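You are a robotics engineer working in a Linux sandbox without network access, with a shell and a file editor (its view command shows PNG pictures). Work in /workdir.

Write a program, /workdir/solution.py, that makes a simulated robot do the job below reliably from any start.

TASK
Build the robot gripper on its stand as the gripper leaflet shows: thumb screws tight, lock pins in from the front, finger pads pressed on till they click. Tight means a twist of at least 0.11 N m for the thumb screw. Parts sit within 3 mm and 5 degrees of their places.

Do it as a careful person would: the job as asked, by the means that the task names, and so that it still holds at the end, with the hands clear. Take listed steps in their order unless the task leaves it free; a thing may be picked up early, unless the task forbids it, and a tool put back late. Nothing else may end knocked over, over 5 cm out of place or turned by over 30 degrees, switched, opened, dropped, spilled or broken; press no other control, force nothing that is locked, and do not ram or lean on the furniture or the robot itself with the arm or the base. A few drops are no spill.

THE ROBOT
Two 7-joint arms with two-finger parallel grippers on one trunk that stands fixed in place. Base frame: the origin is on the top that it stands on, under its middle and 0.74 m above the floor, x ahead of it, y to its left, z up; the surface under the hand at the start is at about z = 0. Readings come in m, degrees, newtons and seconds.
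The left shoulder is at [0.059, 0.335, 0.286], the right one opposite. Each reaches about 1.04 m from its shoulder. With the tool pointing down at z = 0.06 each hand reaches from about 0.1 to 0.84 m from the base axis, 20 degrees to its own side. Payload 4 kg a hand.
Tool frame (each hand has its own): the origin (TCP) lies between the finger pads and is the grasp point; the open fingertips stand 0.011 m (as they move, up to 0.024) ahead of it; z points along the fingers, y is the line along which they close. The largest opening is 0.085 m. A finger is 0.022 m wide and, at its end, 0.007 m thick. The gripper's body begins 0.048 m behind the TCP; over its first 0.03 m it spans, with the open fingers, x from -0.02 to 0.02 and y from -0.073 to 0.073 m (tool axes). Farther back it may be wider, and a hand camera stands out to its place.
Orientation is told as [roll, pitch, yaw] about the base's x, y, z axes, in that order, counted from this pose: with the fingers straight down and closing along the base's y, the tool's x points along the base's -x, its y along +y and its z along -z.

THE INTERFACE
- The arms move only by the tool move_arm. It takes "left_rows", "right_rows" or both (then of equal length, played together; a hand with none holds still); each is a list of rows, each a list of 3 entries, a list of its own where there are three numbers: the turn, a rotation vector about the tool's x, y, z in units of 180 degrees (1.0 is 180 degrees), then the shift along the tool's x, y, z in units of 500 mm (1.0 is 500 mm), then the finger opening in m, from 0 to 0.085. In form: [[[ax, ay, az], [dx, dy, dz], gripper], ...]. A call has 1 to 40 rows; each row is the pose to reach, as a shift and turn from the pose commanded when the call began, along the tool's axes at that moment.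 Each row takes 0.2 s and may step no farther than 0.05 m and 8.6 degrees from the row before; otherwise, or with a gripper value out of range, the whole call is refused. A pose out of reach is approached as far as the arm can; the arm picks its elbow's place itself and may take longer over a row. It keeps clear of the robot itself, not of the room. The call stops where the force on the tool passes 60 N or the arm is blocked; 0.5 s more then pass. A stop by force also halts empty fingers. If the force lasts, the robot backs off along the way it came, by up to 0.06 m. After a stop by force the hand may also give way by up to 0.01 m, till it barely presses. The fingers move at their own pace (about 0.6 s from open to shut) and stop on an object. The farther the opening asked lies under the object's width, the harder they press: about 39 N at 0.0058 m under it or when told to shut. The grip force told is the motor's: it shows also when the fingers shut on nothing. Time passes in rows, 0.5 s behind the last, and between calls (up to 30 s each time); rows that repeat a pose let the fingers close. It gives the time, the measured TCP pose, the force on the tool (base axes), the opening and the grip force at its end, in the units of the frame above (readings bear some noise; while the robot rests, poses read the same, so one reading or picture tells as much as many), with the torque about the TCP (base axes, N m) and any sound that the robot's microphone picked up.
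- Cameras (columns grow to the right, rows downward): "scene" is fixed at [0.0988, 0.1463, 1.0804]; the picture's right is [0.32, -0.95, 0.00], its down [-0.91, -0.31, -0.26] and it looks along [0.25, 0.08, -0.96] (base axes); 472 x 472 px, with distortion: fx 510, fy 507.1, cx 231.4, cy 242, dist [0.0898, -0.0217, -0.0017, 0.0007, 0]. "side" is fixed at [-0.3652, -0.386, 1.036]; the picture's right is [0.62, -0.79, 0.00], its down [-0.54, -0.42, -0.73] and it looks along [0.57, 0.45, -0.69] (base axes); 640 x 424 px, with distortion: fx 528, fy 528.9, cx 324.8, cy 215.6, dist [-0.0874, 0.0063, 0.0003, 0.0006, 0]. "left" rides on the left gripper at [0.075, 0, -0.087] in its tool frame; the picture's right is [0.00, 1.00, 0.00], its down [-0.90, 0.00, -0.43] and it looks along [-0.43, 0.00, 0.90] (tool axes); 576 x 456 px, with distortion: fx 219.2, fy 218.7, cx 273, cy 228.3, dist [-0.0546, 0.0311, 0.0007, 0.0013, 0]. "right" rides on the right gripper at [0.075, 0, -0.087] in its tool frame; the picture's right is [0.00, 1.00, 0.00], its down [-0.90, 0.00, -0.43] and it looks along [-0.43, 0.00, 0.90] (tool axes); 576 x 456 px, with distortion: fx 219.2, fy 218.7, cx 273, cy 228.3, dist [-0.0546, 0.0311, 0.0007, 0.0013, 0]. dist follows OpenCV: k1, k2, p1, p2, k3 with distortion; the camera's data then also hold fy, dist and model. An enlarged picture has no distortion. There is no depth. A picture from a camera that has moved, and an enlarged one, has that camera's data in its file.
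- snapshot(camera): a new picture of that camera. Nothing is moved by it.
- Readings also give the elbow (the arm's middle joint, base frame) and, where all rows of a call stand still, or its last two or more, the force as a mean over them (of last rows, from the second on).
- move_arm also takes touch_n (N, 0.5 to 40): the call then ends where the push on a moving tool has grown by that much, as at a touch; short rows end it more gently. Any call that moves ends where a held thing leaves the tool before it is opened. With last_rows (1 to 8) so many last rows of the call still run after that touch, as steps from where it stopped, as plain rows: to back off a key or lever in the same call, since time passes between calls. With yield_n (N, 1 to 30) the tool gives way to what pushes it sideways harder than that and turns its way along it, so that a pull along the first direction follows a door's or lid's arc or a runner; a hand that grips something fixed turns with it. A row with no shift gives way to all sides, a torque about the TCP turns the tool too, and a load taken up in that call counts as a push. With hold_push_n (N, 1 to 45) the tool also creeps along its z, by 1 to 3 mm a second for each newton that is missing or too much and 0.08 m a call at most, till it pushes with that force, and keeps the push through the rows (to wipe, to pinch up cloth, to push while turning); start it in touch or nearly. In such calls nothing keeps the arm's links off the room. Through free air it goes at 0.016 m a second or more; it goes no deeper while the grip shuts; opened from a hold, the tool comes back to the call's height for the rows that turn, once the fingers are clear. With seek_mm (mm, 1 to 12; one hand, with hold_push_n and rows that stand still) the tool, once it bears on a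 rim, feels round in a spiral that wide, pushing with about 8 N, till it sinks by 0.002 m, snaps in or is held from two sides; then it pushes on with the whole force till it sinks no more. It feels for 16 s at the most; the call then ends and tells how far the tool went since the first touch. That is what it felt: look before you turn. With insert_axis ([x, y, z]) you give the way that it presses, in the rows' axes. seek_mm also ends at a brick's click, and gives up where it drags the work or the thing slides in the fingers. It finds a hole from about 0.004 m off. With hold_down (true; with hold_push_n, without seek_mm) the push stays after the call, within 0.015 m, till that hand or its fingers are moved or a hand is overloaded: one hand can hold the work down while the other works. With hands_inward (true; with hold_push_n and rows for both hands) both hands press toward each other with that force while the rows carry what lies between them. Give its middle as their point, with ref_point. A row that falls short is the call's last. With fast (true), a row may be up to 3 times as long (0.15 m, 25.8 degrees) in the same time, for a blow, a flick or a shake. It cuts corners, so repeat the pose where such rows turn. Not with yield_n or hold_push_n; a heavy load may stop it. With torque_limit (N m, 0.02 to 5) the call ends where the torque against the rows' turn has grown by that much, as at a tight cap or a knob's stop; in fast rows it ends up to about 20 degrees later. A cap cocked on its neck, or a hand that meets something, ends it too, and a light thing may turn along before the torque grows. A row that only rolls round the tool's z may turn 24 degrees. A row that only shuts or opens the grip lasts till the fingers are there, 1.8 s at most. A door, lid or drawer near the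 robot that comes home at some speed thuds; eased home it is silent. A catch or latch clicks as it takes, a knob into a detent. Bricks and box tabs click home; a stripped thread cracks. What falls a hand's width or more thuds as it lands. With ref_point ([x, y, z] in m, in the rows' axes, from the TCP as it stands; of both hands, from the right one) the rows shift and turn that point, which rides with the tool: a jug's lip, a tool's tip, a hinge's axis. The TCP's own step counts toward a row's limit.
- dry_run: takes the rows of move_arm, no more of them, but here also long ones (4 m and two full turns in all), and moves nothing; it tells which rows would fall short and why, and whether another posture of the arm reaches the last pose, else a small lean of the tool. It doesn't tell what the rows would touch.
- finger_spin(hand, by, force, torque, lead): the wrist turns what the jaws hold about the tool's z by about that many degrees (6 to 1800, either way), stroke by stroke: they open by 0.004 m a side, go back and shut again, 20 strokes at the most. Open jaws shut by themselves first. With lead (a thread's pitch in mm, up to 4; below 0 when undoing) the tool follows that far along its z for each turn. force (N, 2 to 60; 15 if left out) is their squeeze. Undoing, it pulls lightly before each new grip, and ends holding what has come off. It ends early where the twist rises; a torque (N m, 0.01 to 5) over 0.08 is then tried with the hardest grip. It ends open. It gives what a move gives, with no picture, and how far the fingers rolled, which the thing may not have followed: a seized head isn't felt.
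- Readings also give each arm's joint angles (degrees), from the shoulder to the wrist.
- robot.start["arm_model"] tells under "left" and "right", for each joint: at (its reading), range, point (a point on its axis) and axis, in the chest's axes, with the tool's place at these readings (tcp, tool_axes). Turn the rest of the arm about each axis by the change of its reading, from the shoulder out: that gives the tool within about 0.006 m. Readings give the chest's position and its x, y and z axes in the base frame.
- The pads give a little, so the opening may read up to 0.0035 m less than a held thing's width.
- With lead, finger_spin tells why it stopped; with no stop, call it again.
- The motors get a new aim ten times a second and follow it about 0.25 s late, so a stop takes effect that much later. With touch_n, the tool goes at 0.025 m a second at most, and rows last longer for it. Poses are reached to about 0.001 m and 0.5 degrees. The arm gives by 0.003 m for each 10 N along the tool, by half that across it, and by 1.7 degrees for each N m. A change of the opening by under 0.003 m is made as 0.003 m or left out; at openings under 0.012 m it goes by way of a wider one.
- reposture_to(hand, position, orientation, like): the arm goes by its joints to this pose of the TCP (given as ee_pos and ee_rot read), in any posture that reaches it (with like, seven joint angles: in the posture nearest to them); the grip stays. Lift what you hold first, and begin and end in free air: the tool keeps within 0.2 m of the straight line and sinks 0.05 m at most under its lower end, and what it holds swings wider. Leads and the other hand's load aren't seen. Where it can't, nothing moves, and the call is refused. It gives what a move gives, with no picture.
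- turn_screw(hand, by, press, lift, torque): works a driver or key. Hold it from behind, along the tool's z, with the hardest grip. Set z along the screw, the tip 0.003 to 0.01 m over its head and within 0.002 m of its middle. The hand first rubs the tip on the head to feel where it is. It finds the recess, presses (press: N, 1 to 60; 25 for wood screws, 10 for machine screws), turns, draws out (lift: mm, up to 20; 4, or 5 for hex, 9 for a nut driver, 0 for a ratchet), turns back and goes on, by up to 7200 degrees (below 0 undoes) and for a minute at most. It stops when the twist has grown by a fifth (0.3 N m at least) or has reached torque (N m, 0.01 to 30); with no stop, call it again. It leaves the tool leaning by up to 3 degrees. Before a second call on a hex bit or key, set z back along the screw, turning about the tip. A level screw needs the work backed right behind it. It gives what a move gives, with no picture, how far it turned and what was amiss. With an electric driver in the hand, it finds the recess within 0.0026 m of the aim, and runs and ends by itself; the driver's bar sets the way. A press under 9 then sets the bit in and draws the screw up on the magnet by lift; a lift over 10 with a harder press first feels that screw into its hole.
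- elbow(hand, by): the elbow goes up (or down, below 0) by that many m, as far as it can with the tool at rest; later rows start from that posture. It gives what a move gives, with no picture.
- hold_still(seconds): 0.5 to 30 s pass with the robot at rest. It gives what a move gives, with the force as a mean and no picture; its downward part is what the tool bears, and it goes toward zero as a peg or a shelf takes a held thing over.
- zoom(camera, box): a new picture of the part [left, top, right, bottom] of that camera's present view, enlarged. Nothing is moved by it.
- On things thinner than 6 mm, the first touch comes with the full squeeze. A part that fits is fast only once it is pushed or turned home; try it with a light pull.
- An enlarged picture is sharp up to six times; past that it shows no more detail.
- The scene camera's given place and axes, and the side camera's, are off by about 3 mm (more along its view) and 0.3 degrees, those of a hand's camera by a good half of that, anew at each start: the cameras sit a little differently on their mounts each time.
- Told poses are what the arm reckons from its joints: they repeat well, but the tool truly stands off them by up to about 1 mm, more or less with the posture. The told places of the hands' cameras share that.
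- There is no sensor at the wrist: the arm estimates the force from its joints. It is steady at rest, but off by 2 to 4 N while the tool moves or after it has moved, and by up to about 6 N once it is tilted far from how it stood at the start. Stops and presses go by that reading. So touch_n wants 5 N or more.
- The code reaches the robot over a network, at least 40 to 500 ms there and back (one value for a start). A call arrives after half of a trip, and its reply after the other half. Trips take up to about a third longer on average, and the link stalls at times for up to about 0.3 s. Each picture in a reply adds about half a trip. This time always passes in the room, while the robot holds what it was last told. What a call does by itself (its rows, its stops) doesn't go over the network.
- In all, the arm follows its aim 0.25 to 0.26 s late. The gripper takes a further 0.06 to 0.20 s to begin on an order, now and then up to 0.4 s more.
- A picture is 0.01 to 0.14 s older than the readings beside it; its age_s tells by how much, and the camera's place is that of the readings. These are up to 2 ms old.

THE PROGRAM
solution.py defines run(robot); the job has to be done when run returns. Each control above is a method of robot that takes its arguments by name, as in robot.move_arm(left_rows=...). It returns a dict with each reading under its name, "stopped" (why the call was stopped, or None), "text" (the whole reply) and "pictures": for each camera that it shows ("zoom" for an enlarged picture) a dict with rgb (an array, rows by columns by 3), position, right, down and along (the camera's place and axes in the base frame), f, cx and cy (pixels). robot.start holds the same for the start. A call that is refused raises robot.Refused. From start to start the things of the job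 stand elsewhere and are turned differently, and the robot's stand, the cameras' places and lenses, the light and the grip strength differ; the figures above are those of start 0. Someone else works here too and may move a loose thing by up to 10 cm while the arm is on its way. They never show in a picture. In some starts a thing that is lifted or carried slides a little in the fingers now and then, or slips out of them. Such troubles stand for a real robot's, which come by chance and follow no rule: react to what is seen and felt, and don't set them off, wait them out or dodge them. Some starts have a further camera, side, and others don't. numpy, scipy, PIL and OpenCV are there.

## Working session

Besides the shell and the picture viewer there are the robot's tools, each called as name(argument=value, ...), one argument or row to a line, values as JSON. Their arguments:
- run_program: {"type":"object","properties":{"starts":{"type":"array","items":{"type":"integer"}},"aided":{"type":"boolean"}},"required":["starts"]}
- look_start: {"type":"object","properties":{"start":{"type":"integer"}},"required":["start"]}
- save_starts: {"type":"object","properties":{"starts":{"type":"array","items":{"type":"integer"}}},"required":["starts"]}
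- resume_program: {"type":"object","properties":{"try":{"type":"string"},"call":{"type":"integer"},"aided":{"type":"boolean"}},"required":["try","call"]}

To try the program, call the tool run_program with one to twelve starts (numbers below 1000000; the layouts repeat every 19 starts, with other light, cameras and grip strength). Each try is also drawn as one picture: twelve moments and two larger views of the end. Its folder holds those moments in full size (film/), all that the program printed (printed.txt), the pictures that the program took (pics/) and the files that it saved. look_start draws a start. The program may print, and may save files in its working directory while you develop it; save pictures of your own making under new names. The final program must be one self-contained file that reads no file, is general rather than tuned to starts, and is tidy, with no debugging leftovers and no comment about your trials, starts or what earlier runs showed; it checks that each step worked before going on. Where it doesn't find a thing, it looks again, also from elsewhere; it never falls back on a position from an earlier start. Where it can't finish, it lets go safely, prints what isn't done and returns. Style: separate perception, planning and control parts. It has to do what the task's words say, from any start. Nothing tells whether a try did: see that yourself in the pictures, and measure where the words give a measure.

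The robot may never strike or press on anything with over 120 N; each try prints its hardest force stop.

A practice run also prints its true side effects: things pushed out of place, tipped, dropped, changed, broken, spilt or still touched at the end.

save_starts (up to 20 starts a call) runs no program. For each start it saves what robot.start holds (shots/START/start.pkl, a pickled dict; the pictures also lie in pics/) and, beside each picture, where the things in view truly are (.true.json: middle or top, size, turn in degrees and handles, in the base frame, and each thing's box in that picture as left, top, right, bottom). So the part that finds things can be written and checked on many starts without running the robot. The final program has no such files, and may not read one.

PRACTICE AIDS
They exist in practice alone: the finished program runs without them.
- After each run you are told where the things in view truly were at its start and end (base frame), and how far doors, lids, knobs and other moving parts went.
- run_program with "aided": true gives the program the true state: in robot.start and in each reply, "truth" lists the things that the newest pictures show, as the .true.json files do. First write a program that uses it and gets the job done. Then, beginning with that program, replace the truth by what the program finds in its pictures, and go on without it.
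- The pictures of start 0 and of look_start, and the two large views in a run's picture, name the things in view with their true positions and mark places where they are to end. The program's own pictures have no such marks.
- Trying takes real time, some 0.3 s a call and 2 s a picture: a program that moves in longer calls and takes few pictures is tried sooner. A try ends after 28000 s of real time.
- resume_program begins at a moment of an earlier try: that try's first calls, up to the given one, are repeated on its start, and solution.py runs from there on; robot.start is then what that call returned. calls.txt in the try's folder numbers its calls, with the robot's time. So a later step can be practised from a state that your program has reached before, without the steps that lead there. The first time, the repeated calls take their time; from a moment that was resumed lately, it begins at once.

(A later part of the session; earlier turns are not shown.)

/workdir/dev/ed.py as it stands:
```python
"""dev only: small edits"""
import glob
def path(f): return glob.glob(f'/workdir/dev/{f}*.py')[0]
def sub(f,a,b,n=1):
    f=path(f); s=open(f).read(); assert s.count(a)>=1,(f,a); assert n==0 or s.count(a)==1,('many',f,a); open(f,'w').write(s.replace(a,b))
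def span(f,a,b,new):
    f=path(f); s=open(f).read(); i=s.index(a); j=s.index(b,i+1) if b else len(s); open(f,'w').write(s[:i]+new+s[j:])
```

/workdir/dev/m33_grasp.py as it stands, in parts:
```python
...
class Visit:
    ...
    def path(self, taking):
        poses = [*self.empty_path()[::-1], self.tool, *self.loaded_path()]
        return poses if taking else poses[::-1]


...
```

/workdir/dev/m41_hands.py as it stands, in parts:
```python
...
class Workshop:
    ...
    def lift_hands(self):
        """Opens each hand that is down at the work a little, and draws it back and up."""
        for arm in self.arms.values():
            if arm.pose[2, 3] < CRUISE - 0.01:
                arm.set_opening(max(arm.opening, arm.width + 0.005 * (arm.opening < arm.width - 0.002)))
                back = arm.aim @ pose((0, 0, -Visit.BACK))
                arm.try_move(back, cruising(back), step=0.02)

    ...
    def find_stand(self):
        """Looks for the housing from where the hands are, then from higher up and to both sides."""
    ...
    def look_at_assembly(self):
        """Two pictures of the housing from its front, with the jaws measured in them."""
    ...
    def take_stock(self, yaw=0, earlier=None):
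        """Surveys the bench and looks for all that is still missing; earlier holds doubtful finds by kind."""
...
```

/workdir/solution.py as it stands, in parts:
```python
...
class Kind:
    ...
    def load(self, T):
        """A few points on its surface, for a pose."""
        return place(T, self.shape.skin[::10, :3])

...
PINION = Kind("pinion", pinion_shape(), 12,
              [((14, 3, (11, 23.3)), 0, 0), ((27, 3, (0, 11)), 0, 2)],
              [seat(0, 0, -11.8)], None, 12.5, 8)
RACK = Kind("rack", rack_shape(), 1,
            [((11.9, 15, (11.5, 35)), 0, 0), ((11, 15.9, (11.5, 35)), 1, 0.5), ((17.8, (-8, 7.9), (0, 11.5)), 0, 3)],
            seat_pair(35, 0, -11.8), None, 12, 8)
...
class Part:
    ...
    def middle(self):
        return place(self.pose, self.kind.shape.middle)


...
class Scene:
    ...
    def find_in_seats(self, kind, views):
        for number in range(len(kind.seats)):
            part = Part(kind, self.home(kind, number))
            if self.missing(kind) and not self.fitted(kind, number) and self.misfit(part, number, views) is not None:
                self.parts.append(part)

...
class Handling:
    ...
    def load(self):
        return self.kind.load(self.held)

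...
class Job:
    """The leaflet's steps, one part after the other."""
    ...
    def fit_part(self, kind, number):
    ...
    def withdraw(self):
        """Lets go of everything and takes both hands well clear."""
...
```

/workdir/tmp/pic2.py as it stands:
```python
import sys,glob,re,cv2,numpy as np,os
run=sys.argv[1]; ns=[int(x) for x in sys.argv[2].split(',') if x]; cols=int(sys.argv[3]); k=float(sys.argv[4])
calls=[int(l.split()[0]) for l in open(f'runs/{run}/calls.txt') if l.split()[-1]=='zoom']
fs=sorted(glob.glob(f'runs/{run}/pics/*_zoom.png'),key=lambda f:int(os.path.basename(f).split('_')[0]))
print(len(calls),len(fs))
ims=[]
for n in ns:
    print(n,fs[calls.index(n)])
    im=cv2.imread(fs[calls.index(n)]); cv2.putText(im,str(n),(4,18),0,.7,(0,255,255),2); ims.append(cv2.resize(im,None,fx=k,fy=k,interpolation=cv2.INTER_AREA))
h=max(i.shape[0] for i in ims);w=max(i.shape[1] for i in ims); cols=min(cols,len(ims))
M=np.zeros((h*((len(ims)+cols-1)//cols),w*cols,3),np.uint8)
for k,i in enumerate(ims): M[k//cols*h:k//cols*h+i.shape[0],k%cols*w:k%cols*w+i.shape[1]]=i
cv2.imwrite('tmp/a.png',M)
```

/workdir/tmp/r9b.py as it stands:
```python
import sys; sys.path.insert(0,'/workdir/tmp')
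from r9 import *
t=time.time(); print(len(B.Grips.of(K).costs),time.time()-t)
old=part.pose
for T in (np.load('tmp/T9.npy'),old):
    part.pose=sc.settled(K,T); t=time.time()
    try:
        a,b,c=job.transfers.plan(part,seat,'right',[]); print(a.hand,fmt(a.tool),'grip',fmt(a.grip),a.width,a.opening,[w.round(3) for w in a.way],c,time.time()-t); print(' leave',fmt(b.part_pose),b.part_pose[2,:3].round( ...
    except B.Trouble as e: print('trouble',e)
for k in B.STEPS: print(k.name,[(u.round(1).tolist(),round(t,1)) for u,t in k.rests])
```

```bash
cd /workdir; cp tmp/dev_bak11/m33_grasp.py tmp/dev_bak11/m12_kinds.py dev/; python - <<'E'
import sys; sys.path.insert(0,'dev')
from ed import sub
sub('m12',"""            [((11.9, 15, (11.5, 35)), 0, 0), ((11, 15.9, (11.5, 35)), 1, 0.5), ((17.8, (-8, 7.9), (0, 11.5)), 0, 3)],
""","""            [((11.9, 15, (11.5, 35)), 0, 0), ((11, 15.9, (11.5, 35)), 1, 0.5), ((17.8, (-8, 7.9), (0, 11.5)), 0, 3),
             *[(((x, x + 20), (-21.7, -10.3), (0, 11.5)), axis, 10 + x / 20) for x in (14, 38) for axis in (1, 2)]],
""")
sub('m12',"if rest[1] > 6)","if rest[1] > 5.5)")
E
sed -i '$d' tmp/r9b.py; (timeout 100 python tmp/r9b.py 2>&1 | tail -20) & (timeout 120 python tmp/mc.py 60 rack 2>&1 | tail > tmp/mc_new.txt); wait; cat tmp/mc_new.txt; grep -n "def prepare" -A28 dev/m50_job.py; dev/final; diff tmp/final_045.py solution.py
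```

```text
11594 1.2534244060516357
right <274.70 37.84 39.92 | -133.5 -114.6 -7.6> grip <20.99 -38.82 5.75 | 15.7 119.3 119.3> 0.0115 0.0225 [array([0.  , 0.  , 0.02])] None 1.355384111404419
 leave <158.26 84.15 10.51 | -84.3 31.5 0.0> [-0.35 -0.94  0.  ] <191.42 77.90 39.54 | -31.0 -171.8 -1.5>
right <175.87 56.05 42.27 | -150.2 -96.9 -0.9> grip <0.00 0.00 42.01 | 127.3 -127.3 0.0> 0.0119 0.0229 [array([0.  , 0.  , 0.02])] <built.Seat object at 0x7f700c3eea50> 0.40430259704589844
 leave <357.37 24.30 58.19 | 0.0 -0.0 90.0> [0. 0. 1.] <357.38 24.29 100.20 | -180.0 0.0 0.0>
   rack 0 2010 up [1. 0. 0.] vs housing [ -49. -113.] leaflet y -207 board None
   rack 1 2012 up [-0.   0.9 -0.5] vs housing [90. 39.] leaflet y -71 board None
   rack 31 2012 up [-0.  1. -0.] vs housing [ -3. 116.] leaflet y -156 board 1
rack fails 3 of 60 53 s
19:    def prepare(self):
20-        self.shop.find_stand()
21-        self.shop.take_stock()
22-
23-    def next_part(self, kind, seat):
24-        for yaw in (180, 90):
25-            if not self.scene.loose(kind):
26-                self.shop.take_stock(yaw)
27-        if not self.scene.loose(kind):
28-            raise Unfinished(f"no {kind.name} is found")
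29-        return min(self.scene.loose(kind), key=lambda part: np.linalg.norm(part.middle - seat.pose[:3, 3]))
30-
31-    def deliver(self, visit=None, stop=None):
32-        """Leaves the held part in a seat or holder, planning anew if it slides; failing that, on the bench.
33-
34-        Gives the seat or holder that it is in.
35-        """
36-        handling, part, hand = self.handling, self.handling.part, self.handling.arm.hand
37-        for _ in range(3 if stop else 0):
38-            if not handling.suits(visit):
39-                visit = handling.seen and self.transfers.seat_site(part, stop, handling.grip).best_visit([hand], False)
40-            if not visit:
41-                break
42-            handling.carry(visit)
43-            views = handling.put_in(stop) if handling.suits(visit) else None
44-            if views:
45-                if not stop.push and not self.scene.remeasure(part, views):
46-                    raise Lost(part, "didn't stay in its holder")
47-                return stop
2849 lines
462c462
<         return sorted((rest for rest in self.rests if rest[1] > 6), key=lambda rest: -round(rest[0][2], 1))
---
>         return sorted((rest for rest in self.rests if rest[1] > 5.5), key=lambda rest: -round(rest[0][2], 1))
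519c519,520
<             [((11.9, 15, (11.5, 35)), 0, 0), ((11, 15.9, (11.5, 35)), 1, 0.5), ((17.8, (-8, 7.9), (0, 11.5)), 0, 3)],
---
>             [((11.9, 15, (11.5, 35)), 0, 0), ((11, 15.9, (11.5, 35)), 1, 0.5), ((17.8, (-8, 7.9), (0, 11.5)), 0, 3),
>              *[(((x, x + 20), (-21.7, -10.3), (0, 11.5)), axis, 10 + x / 20) for x in (14, 38) for axis in (1, 2)]],
```

save_starts(
  starts=[3009],
)

```text
shots/3009: start.pkl, pics/000_scene.true.json, pics/000_right.true.json, pics/000_left.true.json, pics/000_side.true.json
```

```bash
cd /workdir; cp solution.py tmp/final_046.py; grep -n "robot.start\|\.start\[" -B3 -A6 solution.py | sed -n 1,90p; sed -n 1,18p dev/m50_job.py; grep -n "class Arm" -A60 dev/m40_arm.py | grep -n "def \|reading"
```

```text
2032-    WIDEST, WHOLE = 0.085, (60, 0, 516, 361)
2033-
2034-    def __init__(self, robot, hand):
2035:        self.robot, self.hand, self.reading = robot, hand, robot.start
2036-        self.opening, self.mount, self.aim, self.snaps = self.WIDEST, NOMINAL_MOUNT, self.pose, 0
2037:        first = robot.start["pictures"][hand]
2038-        self.size, self.f = np.array(first["rgb"].shape[1::-1]), first["f"]
2039-        self.centre = np.array([first["cx"], first["cy"]])
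2040-
2041-    def _read(self, name):
2042-        return np.array(self.reading[f"{self.hand}_{name}"], float)
2043-
--
2194-
2195-    def __init__(self, robot):
2196-        self.arms = {hand: Arm(robot, hand) for hand in HANDS}
2197:        self.motions = Motions(robot.start)
2198-        self.scene = Scene(self.motions.stand)
2199-        self.in_use = HANDS[0]
2200-
2201-    @property
2202-    def postures(self):
2203-        return {hand: arm.posture for hand, arm in self.arms.items()}
from m42_handle import *
# ---8<---
# ============================================================================
# The job
# ============================================================================


class Job:
    """The leaflet's steps, one part after the other."""

    ATTEMPTS = 13

    def __init__(self, robot):
        self.shop = Workshop(robot)
        self.scene = self.shop.scene
        self.transfers = Transfers(self.shop.motions, self.scene)
        self.handling, self.astray = None, []

6:13-    def __init__(self, robot, hand):
7:14-        self.robot, self.hand, self.reading = robot, hand, robot.start
13:20-    def _read(self, name):
14:21-        return np.array(self.reading[f"{self.hand}_{name}"], float)
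17:24-    def pose(self):
22:29-    def posture(self):
26:33-    def width(self):
30:37-    def force(self):
33:40-    def _call(self, control, **arguments):
39:46-    def _note(self, reading, aim=None):
41:48-        self.reading = reading
42:49-        self.snaps += "snap" in reading["text"] or "click" in reading["text"]
43:50-        followed = aim is not None and not reading["stopped"] and "out of reach" not in reading["text"]
49:56-    def _play(self, poses, **options):
53:60-        reading = self._call(self.robot.move_arm, **{f"{self.hand}_rows": rows}, **options)
54:61-        return self._note(reading, None if "hold_push_n" in options else poses[-1])
56:63-    def try_move(self, *poses, step=0.04, **options):
```

```bash
cd /workdir; cp tmp/final_046.py solution.py; cat >> solution.py <<'E'


def run(robot):
    import pickle
    now, first = robot.start, pickle.load(open("/workdir/shots/3009/start.pkl", "rb"))

    class R:
        start = first
        def __getattr__(self, name):
            return getattr(robot, name)
    job = Job(R())
    for arm in job.shop.arms.values():
        arm.reading = now
        arm.aim, arm.opening = arm.pose, arm.width
    job.shop.lift_hands()
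    job.shop.find_stand()
    views = None
    job.shop.take_stock()
    for kind in (PINION, RACK):
        job.scene.find_in_seats(kind, job.shop.look_at_assembly())
    print([(p.kind.name, p.middle.round(3).tolist()) for p in job.scene.parts if p.kind in (PINION, RACK)], flush=True)
    for kind, n in ((PINION, 0), (RACK, 0), (RACK, 1)):
        job.fit_part(kind, n)
        print("fitted", kind.name, n, flush=True)
    job.withdraw()
E
grep -n "def find_stand" -A22 dev/m41_hands.py
```

```text
55:    def find_stand(self):
56-        """Looks for the housing from where the hands are, then from higher up and to both sides."""
57-        for arm in self.arms.values():
58-            arm.calibrate()
59-        for yaw in (0, 25, -50):
60-            overheads = []
61-            for arm in self.arms.values():
62-                if yaw:
63-                    arm.move(pose(arm.pose[:3, 3] + 0.04 * Z, turn(Z, yaw) @ arm.pose[:3, :3]))
64-                overheads.append(Overhead([arm.view((x, 20, x + 300, 257)) for x in (0, 276)], 2 * MM))
65-            self.scene.find_housing(overheads)
66-            if self.scene.housing is not None:
67-                return
68-        raise Trouble("the housing on its stand isn't found")
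69-
70-    def survey(self, yaw=0):
71-        """Pictures of the whole workplace from above, in groups that share an eye."""
72-        self.motions.furnish(self.scene)
73-        groups = []
74-        for offset in self.SURVEY:
75-            station = self.motions.station(HANDS if offset[1] > 0 else HANDS[::-1],
76-                                           self.scene.housing[:2, 3] + offset, yaw)
77-            if station:
```

resume_program(
  try="045_start3009",
  call=176,
)

```text
start 3009: the program ran to its end; ended at 887 s after 211 calls; force stops 0; side effects: none; picture: runs/047_start3009/film.png
truly, at the start (base frame, m): jaw rack middle [0.155, 0.074, 0.018], turned 156.0 degrees; gripper finger middle [0.44, 0.381, 0.042], turned -91.0 degrees; lock pin middle [0.316, 0.368, 0.026], turned -91.0 degrees; jaw sensor middle [0.368, 0.206, 0.033], turned -91.0 degrees; jaw rack middle [0.24, 0.085, 0.018], turned -112.0 degrees; gripper finger middle [0.429, -0.092, 0.042], turned 152.0 degrees; lock pin middle [0.298, -0.129, 0.026], turned -84.0 degrees; jaw sensor middle [0.371, -0.283, 0.033], turned -84.0 degrees; jaw pinion middle [0.448, 0.199, 0.02], turned 84.0 degrees; gripper cover middle [0.429, -0.227, 0.019], turned -84.0 degrees; wrist camera middle [0.482, 0.003, 0.01], turned 120.0 degrees; finger pad middle [0.306, 0.242, 0.019], turned 45.0 degrees; thumb screw middle [0.369, 0.258, 0.027], turned 89.0 degrees; finger pad middle [0.304, -0.279, 0.019], turned -84.0 degrees; thumb screw middle [0.366, -0.232, 0.027], turned 96.0 degrees; left parts board middle [0.366, 0.288, 0.018], turned -91.0 degrees
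truly, at the end (base frame, m): jaw rack middle [0.364, 0.055, 0.076], turned 90.0 degrees; gripper finger middle [0.44, 0.381, 0.042], turned -91.0 degrees; lock pin middle [0.316, 0.368, 0.026], turned -91.0 degrees; jaw sensor middle [0.368, 0.206, 0.033], turned -91.0 degrees; jaw rack middle [0.351, 0.066, 0.076], turned -90.0 degrees; gripper finger middle [0.429, -0.092, 0.042], turned 152.0 degrees; lock pin middle [0.298, -0.129, 0.026], turned -84.0 degrees; jaw sensor middle [0.371, -0.283, 0.033], turned -84.0 degrees; jaw pinion middle [0.358, 0.06, 0.07], turned 14.0 degrees; gripper cover middle [0.429, -0.227, 0.019], turned -84.0 degrees; wrist camera middle [0.482, 0.003, 0.01], turned 120.0 degrees; finger pad middle [0.306, 0.242, 0.019], turned 45.0 degrees; thumb screw middle [0.369, 0.258, 0.027], turned 89.0 degrees; finger pad middle [0.304, -0.279, 0.019], turned -84.0 degrees; thumb screw middle [0.366, -0.232, 0.027], turned 96.0 degrees
[('rack', [0.286, 0.042, 0.01]), ('pinion', [0.356, 0.061, 0.07]), ('rack', [0.349, 0.069, 0.076])]
fitted pinion 0
fitted rack 0
fitted rack 1
```

```bash
cd /workdir; cp tmp/final_046.py solution.py; tail -4 solution.py; grep -c "pickle\|open(" solution.py
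```

```text
def run(robot):
    Job(robot).work()
0
```

run_program(
  starts=[3010,3011,3012,3013,3014,3015],
)

```text
start 3010: the program ran to its end; ended at 1502 s after 815 calls; force stops 0; side effects: none; picture: runs/048_start3010/film.png
truly, at the start (base frame, m): jaw rack middle [0.139, 0.2, 0.018], turned 163.0 degrees; gripper finger middle [0.399, 0.391, 0.042], turned -31.0 degrees; lock pin middle [0.294, 0.363, 0.026], turned -88.0 degrees; jaw sensor middle [0.357, 0.204, 0.033], turned -88.0 degrees; jaw rack middle [0.165, -0.213, 0.018], turned -138.0 degrees; gripper finger middle [0.448, -0.114, 0.042], turned -99.0 degrees; lock pin middle [0.324, -0.109, 0.026], turned -99.0 degrees; jaw sensor middle [0.353, -0.277, 0.033], turned -99.0 degrees; jaw pinion middle [0.195, 0.276, 0.012], turned -104.0 degrees; gripper cover middle [0.424, -0.238, 0.019], turned -99.0 degrees; wrist camera middle [0.264, -0.332, 0.01], turned 107.0 degrees; finger pad middle [0.29, 0.214, 0.019], turned -88.0 degrees; thumb screw middle [0.293, 0.255, 0.026], turned -14.0 degrees; finger pad middle [0.289, -0.255, 0.019], turned -99.0 degrees; thumb screw middle [0.361, -0.226, 0.027], turned 81.0 degrees; gripper leaflet middle [0.632, 0.164, 0.133], turned -91.0 degrees
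truly, at the end (base frame, m): jaw rack middle [0.351, 0.069, 0.076], turned -90.0 degrees; gripper finger middle [0.358, 0.032, 0.109], turned 90.0 degrees; lock pin middle [0.351, 0.026, 0.085], turned -91.0 degrees; jaw sensor middle [0.325, 0.122, 0.069], turned 90.0 degrees; jaw rack middle [0.365, 0.052, 0.076], turned 90.0 degrees; gripper finger middle [0.358, 0.09, 0.109], turned -90.0 degrees; lock pin middle [0.351, 0.096, 0.085], turned -90.0 degrees; jaw sensor middle [0.325, -0.002, 0.069], turned -90.0 degrees; jaw pinion middle [0.358, 0.06, 0.07], turned -2.0 degrees; gripper cover middle [0.358, 0.06, 0.073], turned -90.0 degrees; wrist camera middle [0.32, 0.06, 0.063], turned -90.0 degrees; finger pad middle [0.358, 0.08, 0.136], turned 90.0 degrees; thumb screw middle [0.358, 0.124, 0.081], turned -164.0 degrees; finger pad middle [0.358, 0.042, 0.136], turned -90.0 degrees; thumb screw middle [0.358, -0.004, 0.081], turned 140.0 degrees
Looking again: the thumb screw isn't where it was.
Looking again: the thumb screw isn't where it was.
The gripper is built.

start 3011: the program ran to its end; ended at 1881 s after 772 calls; force stops 0; side effects: none; picture: runs/048_start3011/film.png
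truly, at the start (base frame, m): jaw rack middle [0.422, 0.001, 0.018], turned -122.0 degrees; gripper finger middle [0.293, 0.185, 0.042], turned -95.0 degrees; lock pin middle [0.168, 0.18, 0.026], turned -95.0 degrees; jaw sensor middle [0.21, 0.015, 0.033], turned -95.0 degrees; jaw rack middle [0.211, -0.139, 0.018], turned -74.0 degrees; gripper finger middle [0.349, -0.277, 0.042], turned 155.0 degrees; lock pin middle [0.208, -0.302, 0.026], turned -86.0 degrees; jaw sensor middle [0.275, -0.459, 0.033], turned -86.0 degrees; jaw pinion middle [0.163, -0.01, 0.02], turned -11.0 degrees; gripper cover middle [0.336, -0.405, 0.019], turned -86.0 degrees; wrist camera middle [0.508, -0.17, 0.01], turned 95.0 degrees; finger pad middle [0.149, 0.045, 0.019], turned 6.0 degrees; thumb screw middle [0.214, 0.067, 0.027], turned 85.0 degrees; finger pad middle [0.209, -0.452, 0.019], turned -86.0 degrees; thumb screw middle [0.272, -0.407, 0.027], turned 94.0 degrees; gripper leaflet middle [0.644, -0.075, 0.133], turned -85.0 degrees
truly, at the end (base frame, m): jaw rack middle [0.352, -0.132, 0.076], turned -90.0 degrees; gripper finger middle [0.359, -0.168, 0.109], turned 90.0 degrees; lock pin middle [0.352, -0.174, 0.085], turned -90.0 degrees; jaw sensor middle [0.325, -0.078, 0.069], turned 90.0 degrees; jaw rack middle [0.365, -0.147, 0.076], turned 90.0 degrees; gripper finger middle [0.359, -0.111, 0.109], turned -90.0 degrees; lock pin middle [0.352, -0.105, 0.085], turned -88.0 degrees; jaw sensor middle [0.325, -0.202, 0.069], turned 90.0 degrees; jaw pinion middle [0.358, -0.14, 0.07], turned -120.0 degrees; gripper cover middle [0.358, -0.14, 0.073], turned 90.0 degrees; wrist camera middle [0.32, -0.14, 0.063], turned -90.0 degrees; finger pad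 middle [0.359, -0.121, 0.136], turned -91.0 degrees; thumb screw middle [0.358, -0.076, 0.081], turned -23.0 degrees; finger pad middle [0.359, -0.158, 0.136], turned 90.0 degrees; thumb screw middle [0.358, -0.204, 0.081], turned -174.0 degrees
The gripper is built.

start 3012: the program ran to its end; ended at 1489 s after 773 calls; force stops 0; side effects: none; picture: runs/048_start3012/film.png
truly, at the start (base frame, m): jaw rack middle [0.346, 0.494, 0.018], turned 132.0 degrees; gripper finger middle [0.402, 0.365, 0.042], turned 29.0 degrees; lock pin middle [0.286, 0.374, 0.026], turned -90.0 degrees; jaw sensor middle [0.342, 0.213, 0.033], turned -90.0 degrees; jaw rack middle [0.281, 0.141, 0.018], turned 174.0 degrees; gripper finger middle [0.268, 0.014, 0.042], turned -68.0 degrees; lock pin middle [0.159, -0.048, 0.026], turned -68.0 degrees; jaw sensor middle [0.272, -0.175, 0.033], turned -68.0 degrees; jaw pinion middle [0.23, 0.276, 0.017], turned 131.0 degrees; gripper cover middle [0.312, -0.105, 0.019], turned -68.0 degrees; wrist camera middle [0.262, 0.069, 0.01], turned 0.0 degrees; finger pad middle [0.289, 0.209, 0.019], turned 88.0 degrees; thumb screw middle [0.342, 0.265, 0.027], turned 90.0 degrees; finger pad middle [0.207, -0.19, 0.019], turned -68.0 degrees; thumb screw middle [0.252, -0.127, 0.027], turned 112.0 degrees; gripper leaflet middle [0.594, -0.065, 0.133], turned -93.0 degrees
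truly, at the end (base frame, m): jaw rack middle [0.365, 0.052, 0.076], turned 90.0 degrees; gripper finger middle [0.359, 0.032, 0.109], turned 90.0 degrees; lock pin middle [0.352, 0.025, 0.085], turned -88.0 degrees; jaw sensor middle [0.325, 0.122, 0.069], turned 90.0 degrees; jaw rack middle [0.351, 0.068, 0.076], turned -91.0 degrees; gripper finger middle [0.358, 0.089, 0.109], turned -91.0 degrees; lock pin middle [0.352, 0.095, 0.085], turned -91.0 degrees; jaw sensor middle [0.325, -0.002, 0.069], turned 90.0 degrees; jaw pinion middle [0.358, 0.06, 0.07], turned 0.0 degrees; gripper cover middle [0.358, 0.059, 0.073], turned -90.0 degrees; wrist camera middle [0.32, 0.06, 0.063], turned -90.0 degrees; finger pad middle [0.358, 0.079, 0.136], turned -91.0 degrees; thumb screw middle [0.358, 0.124, 0.081], turned -42.0 degrees; finger pad middle [0.359, 0.042, 0.136], turned -90.0 degrees; thumb screw middle [0.358, -0.004, 0.081], turned 136.0 degrees
The gripper is built.

start 3013: the program ran to its end; ended at 1533 s after 825 calls; force stops 0; side effects: none; picture: runs/048_start3013/film.png
truly, at the start (base frame, m): jaw rack middle [0.271, 0.126, 0.024], turned 96.0 degrees; gripper finger middle [0.39, 0.346, 0.042], turned -67.0 degrees; lock pin middle [0.276, 0.342, 0.026], turned -89.0 degrees; jaw sensor middle [0.335, 0.182, 0.033], turned -89.0 degrees; jaw rack middle [0.156, 0.024, 0.018], turned 29.0 degrees; gripper finger middle [0.446, -0.129, 0.042], turned -95.0 degrees; lock pin middle [0.321, -0.133, 0.026], turned -95.0 degrees; jaw sensor middle [0.362, -0.298, 0.033], turned -95.0 degrees; jaw pinion middle [0.473, 0.28, 0.012], turned 91.0 degrees; gripper cover middle [0.43, -0.255, 0.019], turned -95.0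 degrees; wrist camera middle [0.271, -0.02, 0.01], turned 88.0 degrees; finger pad middle [0.269, 0.192, 0.019], turned -89.0 degrees; thumb screw middle [0.334, 0.234, 0.027], turned 91.0 degrees; finger pad middle [0.297, -0.28, 0.019], turned -95.0 degrees; thumb screw middle [0.366, -0.247, 0.027], turned 85.0 degrees; left parts board middle [0.33, 0.263, 0.018], turned -89.0 degrees
truly, at the end (base frame, m): jaw rack middle [0.351, 0.068, 0.076], turned -90.0 degrees; gripper finger middle [0.358, 0.031, 0.109], turned 90.0 degrees; lock pin middle [0.351, 0.025, 0.085], turned -93.0 degrees; jaw sensor middle [0.325, 0.122, 0.069], turned -90.0 degrees; jaw rack middle [0.365, 0.052, 0.076], turned 90.0 degrees; gripper finger middle [0.359, 0.089, 0.109], turned -90.0 degrees; lock pin middle [0.352, 0.095, 0.085], turned -90.0 degrees; jaw sensor middle [0.325, -0.002, 0.069], turned -90.0 degrees; jaw pinion middle [0.358, 0.06, 0.07], turned 0.0 degrees; gripper cover middle [0.358, 0.06, 0.073], turned 90.0 degrees; wrist camera middle [0.32, 0.06, 0.063], turned -90.0 degrees; finger pad middle [0.358, 0.079, 0.136], turned 90.0 degrees; thumb screw middle [0.358, 0.124, 0.081], turned -25.0 degrees; finger pad middle [0.358, 0.041, 0.136], turned -90.0 degrees; thumb screw middle [0.358, -0.004, 0.081], turned 65.0 degrees
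The gripper is built.

start 3014: the program ran to its end; ended at 1609 s after 765 calls; force stops 0; side effects: none; picture: runs/048_start3014/film.png
truly, at the start (base frame, m): jaw rack middle [0.284, 0.43, 0.023], turned 95.0 degrees; gripper finger middle [0.378, 0.615, 0.042], turned -118.0 degrees; lock pin middle [0.262, 0.66, 0.026], turned -118.0 degrees; jaw sensor middle [0.235, 0.492, 0.033], turned -118.0 degrees; jaw rack middle [0.394, -0.083, 0.018], turned 129.0 degrees; gripper finger middle [0.367, 0.191, 0.042], turned -16.0 degrees; lock pin middle [0.259, 0.196, 0.026], turned -101.0 degrees; jaw sensor middle [0.283, 0.027, 0.033], turned -101.0 degrees; jaw pinion middle [0.199, 0.289, 0.012], turned -6.0 degrees; gripper cover middle [0.356, 0.064, 0.019], turned -101.0 degrees; wrist camera middle [0.479, 0.061, 0.01], turned -55.0 degrees; finger pad middle [0.163, 0.53, 0.019], turned -30.0 degrees; thumb screw middle [0.259, 0.538, 0.027], turned 62.0 degrees; finger pad middle [0.221, 0.052, 0.019], turned -101.0 degrees; thumb screw middle [0.293, 0.078, 0.027], turned 79.0 degrees; right parts board middle [0.295, 0.109, 0.018], turned -101.0 degrees
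truly, at the end (base frame, m): jaw rack middle [0.351, 0.318, 0.076], turned -90.0 degrees; gripper finger middle [0.359, 0.282, 0.109], turned 90.0 degrees; lock pin middle [0.352, 0.277, 0.085], turned -91.0 degrees; jaw sensor middle [0.325, 0.372, 0.069], turned 89.0 degrees; jaw rack middle [0.365, 0.303, 0.076], turned 90.0 degrees; gripper finger middle [0.358, 0.339, 0.109], turned -90.0 degrees; lock pin middle [0.351, 0.345, 0.085], turned -90.0 degrees; jaw sensor middle [0.325, 0.248, 0.069], turned 90.0 degrees; jaw pinion middle [0.358, 0.31, 0.07], turned -27.0 degrees; gripper cover middle [0.358, 0.31, 0.073], turned -90.0 degrees; wrist camera middle [0.32, 0.31, 0.063], turned -90.0 degrees; finger pad middle [0.358, 0.329, 0.136], turned -91.0 degrees; thumb screw middle [0.358, 0.374, 0.081], turned 64.0 degrees; finger pad middle [0.359, 0.292, 0.136], turned 90.0 degrees; thumb screw middle [0.358, 0.246, 0.081], turned 137.0 degrees
The gripper is built.

start 3015: the program ran to its end; ended at 1539 s after 764 calls; force stops 0; side effects: none; picture: runs/048_start3015/film.png
truly, at the start (base frame, m): jaw rack middle [0.374, 0.624, 0.018], turned 92.0 degrees; gripper finger middle [0.427, 0.481, 0.042], turned -126.0 degrees; lock pin middle [0.32, 0.506, 0.026], turned -93.0 degrees; jaw sensor middle [0.367, 0.342, 0.033], turned -93.0 degrees; jaw rack middle [0.439, 0.214, 0.022], turned -153.0 degrees; gripper finger middle [0.246, 0.062, 0.042], turned 21.0 degrees; lock pin middle [0.174, -0.003, 0.026], turned -57.0 degrees; jaw sensor middle [0.308, -0.108, 0.033], turned -57.0 degrees; jaw pinion middle [0.186, 0.275, 0.012], turned 14.0 degrees; gripper cover middle [0.335, -0.031, 0.019], turned -57.0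 degrees; wrist camera middle [0.213, 0.123, 0.01], turned 30.0 degrees; finger pad middle [0.302, 0.358, 0.019], turned -93.0 degrees; thumb screw middle [0.37, 0.394, 0.027], turned 87.0 degrees; finger pad middle [0.246, -0.134, 0.019], turned -57.0 degrees; thumb screw middle [0.28, -0.064, 0.027], turned 123.0 degrees; right parts board middle [0.26, -0.041, 0.018], turned -57.0 degrees
truly, at the end (base frame, m): jaw rack middle [0.365, 0.203, 0.076], turned 90.0 degrees; gripper finger middle [0.359, 0.182, 0.109], turned 90.0 degrees; lock pin middle [0.351, 0.246, 0.085], turned -90.0 degrees; jaw sensor middle [0.325, 0.272, 0.069], turned -90.0 degrees; jaw rack middle [0.351, 0.219, 0.076], turned -90.0 degrees; gripper finger middle [0.358, 0.24, 0.109], turned -90.0 degrees; lock pin middle [0.352, 0.176, 0.085], turned -89.0 degrees; jaw sensor middle [0.325, 0.148, 0.069], turned 90.0 degrees; jaw pinion middle [0.358, 0.21, 0.07], turned 0.0 degrees; gripper cover middle [0.358, 0.21, 0.073], turned -90.0 degrees; wrist camera middle [0.32, 0.21, 0.063], turned -91.0 degrees; finger pad middle [0.358, 0.23, 0.136], turned 90.0 degrees; thumb screw middle [0.358, 0.274, 0.081], turned -115.0 degrees; finger pad middle [0.359, 0.192, 0.136], turned 90.0 degrees; thumb screw middle [0.358, 0.146, 0.081], turned 64.0 degrees
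The gripper is built.
```

run_program(
  starts=[3016,3017,3018,3019],
)

```text
start 3016: the program ran to its end; ended at 1633 s after 871 calls; force stops 0; side effects: none; picture: runs/049_start3016/film.png
truly, at the start (base frame, m): jaw rack middle [0.56, 0.109, 0.018], turned 65.0 degrees; gripper finger middle [0.27, 0.207, 0.042], turned -81.0 degrees; lock pin middle [0.15, 0.172, 0.026], turned -81.0 degrees; jaw sensor middle [0.231, 0.022, 0.033], turned -81.0 degrees; jaw rack middle [0.153, -0.165, 0.018], turned -92.0 degrees; gripper finger middle [0.426, -0.303, 0.042], turned 1.0 degrees; lock pin middle [0.282, -0.315, 0.026], turned -93.0 degrees; jaw sensor middle [0.33, -0.479, 0.033], turned -93.0 degrees; jaw pinion middle [0.252, -0.105, 0.012], turned -151.0 degrees; gripper cover middle [0.397, -0.432, 0.019], turned -93.0 degrees; wrist camera middle [0.255, -0.173, 0.01], turned -121.0 degrees; finger pad middle [0.165, 0.042, 0.019], turned -166.0 degrees; thumb screw middle [0.223, 0.074, 0.027], turned 99.0 degrees; finger pad middle [0.265, -0.464, 0.019], turned -93.0 degrees; thumb screw middle [0.333, -0.427, 0.027], turned 87.0 degrees; gripper leaflet middle [0.615, -0.21, 0.133], turned -82.0 degrees
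truly, at the end (base frame, m): jaw rack middle [0.352, -0.131, 0.076], turned -90.0 degrees; gripper finger middle [0.358, -0.168, 0.109], turned 90.0 degrees; lock pin middle [0.351, -0.174, 0.085], turned -90.0 degrees; jaw sensor middle [0.325, -0.078, 0.069], turned 90.0 degrees; jaw rack middle [0.365, -0.147, 0.076], turned 90.0 degrees; gripper finger middle [0.359, -0.11, 0.109], turned -90.0 degrees; lock pin middle [0.352, -0.105, 0.085], turned -89.0 degrees; jaw sensor middle [0.325, -0.202, 0.069], turned 90.0 degrees; jaw pinion middle [0.358, -0.14, 0.07], turned 119.0 degrees; gripper cover middle [0.359, -0.14, 0.073], turned -90.0 degrees; wrist camera middle [0.32, -0.14, 0.063], turned -91.0 degrees; finger pad middle [0.359, -0.12, 0.136], turned 90.0 degrees; thumb screw middle [0.358, -0.076, 0.081], turned -41.0 degrees; finger pad middle [0.358, -0.158, 0.136], turned 90.0 degrees; thumb screw middle [0.358, -0.204, 0.081], turned 158.0 degrees
Looking again: the rack isn't where it was.
Trying again: the left hand didn't get where it should (None).
Trying again: the left hand didn't get where it should (None).
Trying again: the left hand was stopped on its way out (stopped in row 3 (left hand): the held thing left the tool; the commanded pose is now the measured one).
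Looking again: the finger has slipped out of the fingers.
Trying again: the right arm was stopped on its way (stopped (right hand): the held thing left the tool; the commanded pose is now the measured one).
Looking again: the wrist camera has slipped out of the fingers.
The gripper is built.

start 3017: the program ran to its end; ended at 1709 s after 803 calls; force stops 0; side effects: none; picture: runs/049_start3017/film.png
truly, at the start (base frame, m): jaw rack middle [0.064, 0.219, 0.018], turned -55.0 degrees; gripper finger middle [0.329, 0.346, 0.042], turned -129.0 degrees; lock pin middle [0.205, 0.347, 0.026], turned -85.0 degrees; jaw sensor middle [0.274, 0.191, 0.033], turned -85.0 degrees; jaw rack middle [0.119, -0.007, 0.018], turned -171.0 degrees; gripper finger middle [0.359, -0.113, 0.042], turned -93.0 degrees; lock pin middle [0.234, -0.122, 0.026], turned -93.0 degrees; jaw sensor middle [0.281, -0.286, 0.033], turned -93.0 degrees; jaw pinion middle [0.315, 0.222, 0.02], turned -116.0 degrees; gripper cover middle [0.348, -0.239, 0.019], turned -93.0 degrees; wrist camera middle [0.147, -0.208, 0.01], turned 145.0 degrees; finger pad middle [0.203, 0.21, 0.019], turned 42.0 degrees; thumb screw middle [0.269, 0.243, 0.027], turned 95.0 degrees; finger pad middle [0.216, -0.27, 0.019], turned -93.0 degrees; thumb screw middle [0.284, -0.234, 0.027], turned 87.0 degrees; gripper leaflet middle [0.521, 0.096, 0.133], turned -94.0 degrees
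truly, at the end (base frame, m): jaw rack middle [0.265, 0.052, 0.076], turned 90.0 degrees; gripper finger middle [0.259, 0.031, 0.109], turned 90.0 degrees; lock pin middle [0.252, 0.025, 0.085], turned -91.0 degrees; jaw sensor middle [0.225, 0.122, 0.069], turned 90.0 degrees; jaw rack middle [0.251, 0.067, 0.076], turned -90.0 degrees; gripper finger middle [0.259, 0.088, 0.109], turned -90.0 degrees; lock pin middle [0.252, 0.095, 0.085], turned -91.0 degrees; jaw sensor middle [0.225, -0.002, 0.069], turned 90.0 degrees; jaw pinion middle [0.258, 0.06, 0.07], turned 152.0 degrees; gripper cover middle [0.258, 0.06, 0.073], turned -90.0 degrees; wrist camera middle [0.22, 0.06, 0.063], turned -90.0 degrees; finger pad middle [0.259, 0.078, 0.136], turned -91.0 degrees; thumb screw middle [0.258, 0.124, 0.081], turned -41.0 degrees; finger pad middle [0.259, 0.04, 0.136], turned 90.0 degrees; thumb screw middle [0.258, -0.004, 0.081], turned -84.0 degrees
Trying again: the left hand didn't get where it should (stopped in row 8 (left hand): the force on the tool changed by as much as was asked; the commanded pose now lies on the row's line, as far along as the tool got).
Looking again: the wrist camera isn't where it was.
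The gripper is built.

start 3018: the program ran to its end; ended at 1520 s after 793 calls; force stops 0; side effects: none; picture: runs/049_start3018/film.png
truly, at the start (base frame, m): jaw rack middle [0.322, 0.12, 0.026], turned -87.0 degrees; gripper finger middle [0.277, 0.202, 0.042], turned -77.0 degrees; lock pin middle [0.16, 0.159, 0.026], turned -77.0 degrees; jaw sensor middle [0.251, 0.015, 0.033], turned -77.0 degrees; jaw rack middle [0.511, -0.38, 0.018], turned -104.0 degrees; gripper finger middle [0.42, -0.271, 0.042], turned -89.0 degrees; lock pin middle [0.296, -0.288, 0.026], turned -89.0 degrees; jaw sensor middle [0.353, -0.448, 0.033], turned -89.0 degrees; jaw pinion middle [0.265, -0.099, 0.012], turned 116.0 degrees; gripper cover middle [0.417, -0.398, 0.019], turned -89.0 degrees; wrist camera middle [0.17, -0.17, 0.01], turned -127.0 degrees; finger pad middle [0.184, 0.012, 0.019], turned -77.0 degrees; thumb screw middle [0.239, 0.066, 0.027], turned 103.0 degrees; finger pad middle [0.287, -0.437, 0.019], turned -89.0 degrees; thumb screw middle [0.334, -0.393, 0.026], turned 152.0 degrees; gripper leaflet middle [0.618, -0.037, 0.133], turned -80.0 degrees
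truly, at the end (base frame, m): jaw rack middle [0.351, -0.131, 0.076], turned -90.0 degrees; gripper finger middle [0.359, -0.168, 0.109], turned 90.0 degrees; lock pin middle [0.352, -0.174, 0.085], turned -90.0 degrees; jaw sensor middle [0.325, -0.078, 0.069], turned 90.0 degrees; jaw rack middle [0.365, -0.147, 0.076], turned 90.0 degrees; gripper finger middle [0.358, -0.11, 0.109], turned -90.0 degrees; lock pin middle [0.351, -0.104, 0.085], turned -89.0 degrees; jaw sensor middle [0.325, -0.202, 0.069], turned 90.0 degrees; jaw pinion middle [0.358, -0.14, 0.07], turned 150.0 degrees; gripper cover middle [0.358, -0.14, 0.073], turned -90.0 degrees; wrist camera middle [0.32, -0.14, 0.063], turned -90.0 degrees; finger pad middle [0.358, -0.121, 0.136], turned 90.0 degrees; thumb screw middle [0.358, -0.076, 0.081], turned -116.0 degrees; finger pad middle [0.359, -0.158, 0.136], turned 90.0 degrees; thumb screw middle [0.358, -0.204, 0.081], turned 139.0 degrees
The gripper is built.

start 3019: the program ran to its end; ended at 1650 s after 843 calls; force stops 0; side effects: none; picture: runs/049_start3019/film.png
truly, at the start (base frame, m): jaw rack middle [0.46, 0.596, 0.026], turned -125.0 degrees; gripper finger middle [0.452, 0.669, 0.042], turned 161.0 degrees; lock pin middle [0.339, 0.699, 0.026], turned -98.0 degrees; jaw sensor middle [0.371, 0.531, 0.033], turned -98.0 degrees; jaw rack middle [0.14, 0.419, 0.018], turned -108.0 degrees; gripper finger middle [0.438, 0.217, 0.042], turned -97.0 degrees; lock pin middle [0.313, 0.217, 0.026], turned -97.0 degrees; jaw sensor middle [0.348, 0.05, 0.033], turned -97.0 degrees; jaw pinion middle [0.282, 0.718, 0.016], turned 105.0 degrees; gripper cover middle [0.418, 0.092, 0.019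], turned -97.0 degrees; wrist camera middle [0.17, 0.118, 0.01], turned 8.0 degrees; finger pad middle [0.307, 0.553, 0.019], turned -98.0 degrees; thumb screw middle [0.396, 0.563, 0.026], turned -163.0 degrees; finger pad middle [0.287, 0.081, 0.019], turned 70.0 degrees; thumb screw middle [0.355, 0.102, 0.027], turned 83.0 degrees; left parts board middle [0.379, 0.613, 0.018], turned -98.0 degrees
truly, at the end (base frame, m): jaw rack middle [0.351, 0.419, 0.076], turned -90.0 degrees; gripper finger middle [0.359, 0.382, 0.109], turned 90.0 degrees; lock pin middle [0.352, 0.376, 0.085], turned -91.0 degrees; jaw sensor middle [0.325, 0.472, 0.069], turned 90.0 degrees; jaw rack middle [0.365, 0.403, 0.076], turned 90.0 degrees; gripper finger middle [0.358, 0.44, 0.109], turned -90.0 degrees; lock pin middle [0.349, 0.445, 0.085], turned -91.0 degrees; jaw sensor middle [0.325, 0.348, 0.069], turned 90.0 degrees; jaw pinion middle [0.358, 0.41, 0.07], turned 149.0 degrees; gripper cover middle [0.359, 0.41, 0.073], turned -90.0 degrees; wrist camera middle [0.32, 0.41, 0.063], turned -90.0 degrees; finger pad middle [0.358, 0.429, 0.136], turned 90.0 degrees; thumb screw middle [0.358, 0.474, 0.081], turned -101.0 degrees; finger pad middle [0.359, 0.392, 0.136], turned -89.0 degrees; thumb screw middle [0.358, 0.346, 0.081], turned 138.0 degrees
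The gripper is built.
```

```bash
cd /workdir; cmp solution.py tmp/final_046.py && cmp solution.py runs/049_start3019/solution.py && echo same; tail -22 runs/049_start3019/calls.txt | tr '\n' ';'; echo; python - <<'E'
L=[l.split() for l in open('runs/049_start3019/calls.txt')]
z=[int(l[0]) for l in L if l[3]=='zoom']
print(z[-8:])
import subprocess
subprocess.run(['python','tmp/pic2.py','049_start3019',','.join(map(str,z[-2:])),'2','1.2'])
E
sed -n 175,290p dev/m42_handle.py
```

```text
same
821 1602.5 s move_arm;822 1605.8 s reposture_to;823 1609.5 s reposture_to;824 1613.1 s reposture_to;825 1614.1 s move_arm;826 1614.2 s zoom;827 1617.1 s reposture_to;828 1619.8 s reposture_to;829 1623.3 s reposture_to;830 1624.5 s move_arm;831 1624.6 s zoom;832 1628.5 s reposture_to;833 1631.1 s reposture_to;834 1633.5 s reposture_to;835 1634.3 s move_arm;836 1634.4 s zoom;837 1637.2 s reposture_to;838 1639.8 s reposture_to;839 1643.3 s reposture_to;840 1644.2 s move_arm;841 1644.2 s zoom;842 1650.4 s reposture_to;
300 300
836 runs/049_start3019/pics/888_zoom.png
841 runs/049_start3019/pics/893_zoom.png
[805, 811, 817, 820, 826, 831, 836, 841]
    def _back_out(self, goal, height):
        self.arm.leave(shifted(self.arm.aim, goal[:3, 2] * (height - self._short_of(goal))), step=0.003)

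    def _offer(self, goal, *heights):
        """Moves the lined-up part from one height over a pose to the next, till it meets a light force."""
        if len(heights) > 1:
            self.arm.try_move(self.tool_for(goal, heights[0]))
        self.arm.try_move(self.tool_for(goal, heights[-1]), step=0.0015, touch_n=6)
        note("touch", self._short_of(goal), inverse(goal) @ self.arm.pose @ self.held)

    def _probe(self, goal, offsets):
        """Finds the mouth of a seat by straight touches side by side, and takes the part on in.

        A look tells a part that has gone in from one that has given way in the fingers.
        """
        mouth = self.kind.travel
        for aside in (shifted(goal, offset) for offset in offsets):
            self._offer(aside, mouth + 0.002, mouth - 0.0065)
            entered = self._short_of(goal) < mouth - 0.0035
            if not entered:
                self._back_out(goal, mouth + 0.002)
            self.check_hold()
            if not self.suits(self.visit):
                break
            if entered:
                self._offer(aside, -0.001)
                return True
        return False

    def _ease_in(self, goal):
        """Lets a pin that binds halfway straighten itself in its hole, and pushes it on."""
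        self.check_width()
        self.arm.set_opening(self.visit.opening)
        self.arm.set_opening(0)
        self.arm.press(-goal[:3, 2], 2 * self.kind.push)
        note("eased", self._short_of(goal))

    def _insert(self, goal, push):
        """Puts the lined-up part in; true if it went all the way."""
        kind, arm, snaps = self.kind, self.arm, self.arm.snaps
        if kind is PIN:
            ring = [turn(goal[:3, 2], degrees) @ Z * 1.7 * MM for degrees in (180, 60, 300, 0, 120, 240)]
            entered = self._probe(goal, [0 * Z, *ring])
        elif kind is COVER:
            entered = self._probe(goal, np.outer([0, -1.4, 1.4, -2.8, 2.8], goal[:3, 1] * MM))
        else:
            self._offer(goal, kind.travel + 0.002, -0.001)
            entered = True
        nearly_home = kind.falls + kind.snaps + 0.003
        if entered and kind is not PIN and self._short_of(goal) > nearly_home:
            arm.seek(-goal[:3, 2], 8)
            note("seek", self._short_of(goal), inverse(goal) @ arm.pose @ self.held)
            entered = self._short_of(goal) < nearly_home
        if entered and push > 8 and arm.snaps == snaps:
            arm.press(-goal[:3, 2], push)
            note("push", self._short_of(goal), inverse(goal) @ arm.pose @ self.held)
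        if kind is PIN and 0.002 < self._short_of(goal) < kind.travel - 0.009:
            self._ease_in(goal)
        self.part.clicked = arm.snaps > snaps
        self.check_width()
        note("end", self._short_of(goal), inverse(goal) @ arm.pose @ self.held)
        return self.part.clicked or (entered and self._short_of(goal) < kind.falls + 0.003)

    def _views_from_beside(self, seat):
        """Pictures of a seat that the held part hides, from a step to either side."""
        over, views = self.arm.aim @ pose((0, 0, -0.015)), []
        for aside in (over @ pose((0, y, 0)) for y in (0.075, -0.075)):
            if self.shop.motions.allows(self.arm.hand, self.arm.posture, aside, self.arm.width, self.load):
                self.arm.move(over, aside)
                views.append(self._view_past(seat.shape, seat.base))
        self.arm.move(over)
        return views

    def put_in(self, seat):
        """Puts the carried part into a seat or holder, measuring both just before it.

        Gives pictures of the part as it is left; None if it is back up in the air instead.
        """
        likeness = inverse(seat.pose) @ self.visit.part_pose @ pose((0, 0, -self.kind.falls))
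        clear, hidden = self.kind.travel + 0.006, self.kind is COVER
        if hidden:
            self.arm.move(self.tool_for(seat.pose @ likeness, clear + 0.005))
        views = self._views_from_beside(seat) if hidden else [self._view_past(SEAT_FRAME, seat.pose)]
        self.scene.measure_seat(seat, views, [self.part])
        self.arm.move(self.tool_for(seat.pose @ likeness, clear))
        self.check_hold()
        if self.suits(self.visit):
            if not hidden:
                self.scene.measure_seat(seat, [*views, self._view_past(SEAT_FRAME, seat.pose)], [self.part])
            self.aloft = False
            if self._insert(seat.pose @ likeness, seat.push):
                return self.release()
            self._back_out(seat.pose @ likeness, clear)
            self.aloft = True
        self.arm.rise()
        self.check_hold()
        return None


def tighten(shop, seat):
    """Turns a screw that stands in its hole till it is tight, holding it high to keep off the rack's post."""
    grip = pose((0, 0, 0.0295 + fingertip(0.02)), TOOL_DOWN)
    tools = [seat.pose @ pose(rotation=turn(Z, yaw)) @ grip for yaw in range(0, 360, 30)]
    shop.motions.furnish(shop.scene)
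    hand, tool, posture = shop.motions.reach(shop.postures, tools)
    arm, offset = shop.bring(hand, cruising(tool), posture), inverse(seat.pose) @ tool
    arm.set_opening(0.03)
    views = [arm.view_of(SEAT_FRAME, seat.pose)]
    arm.move(shifted(tool, 0.04 * Z))
    shop.scene.measure_seat(seat, views + [arm.view_of(SEAT_FRAME, seat.pose)])
    tight = False
    for _ in range(6):
        arm.move(pose((seat.pose @ offset)[:3, 3], arm.aim[:3, :3]), step=0.005, touch_n=10)
        tight = "rose to the torque" in arm.spin(720, lead=0.7, torque=0.18)
        if tight:
            break
```

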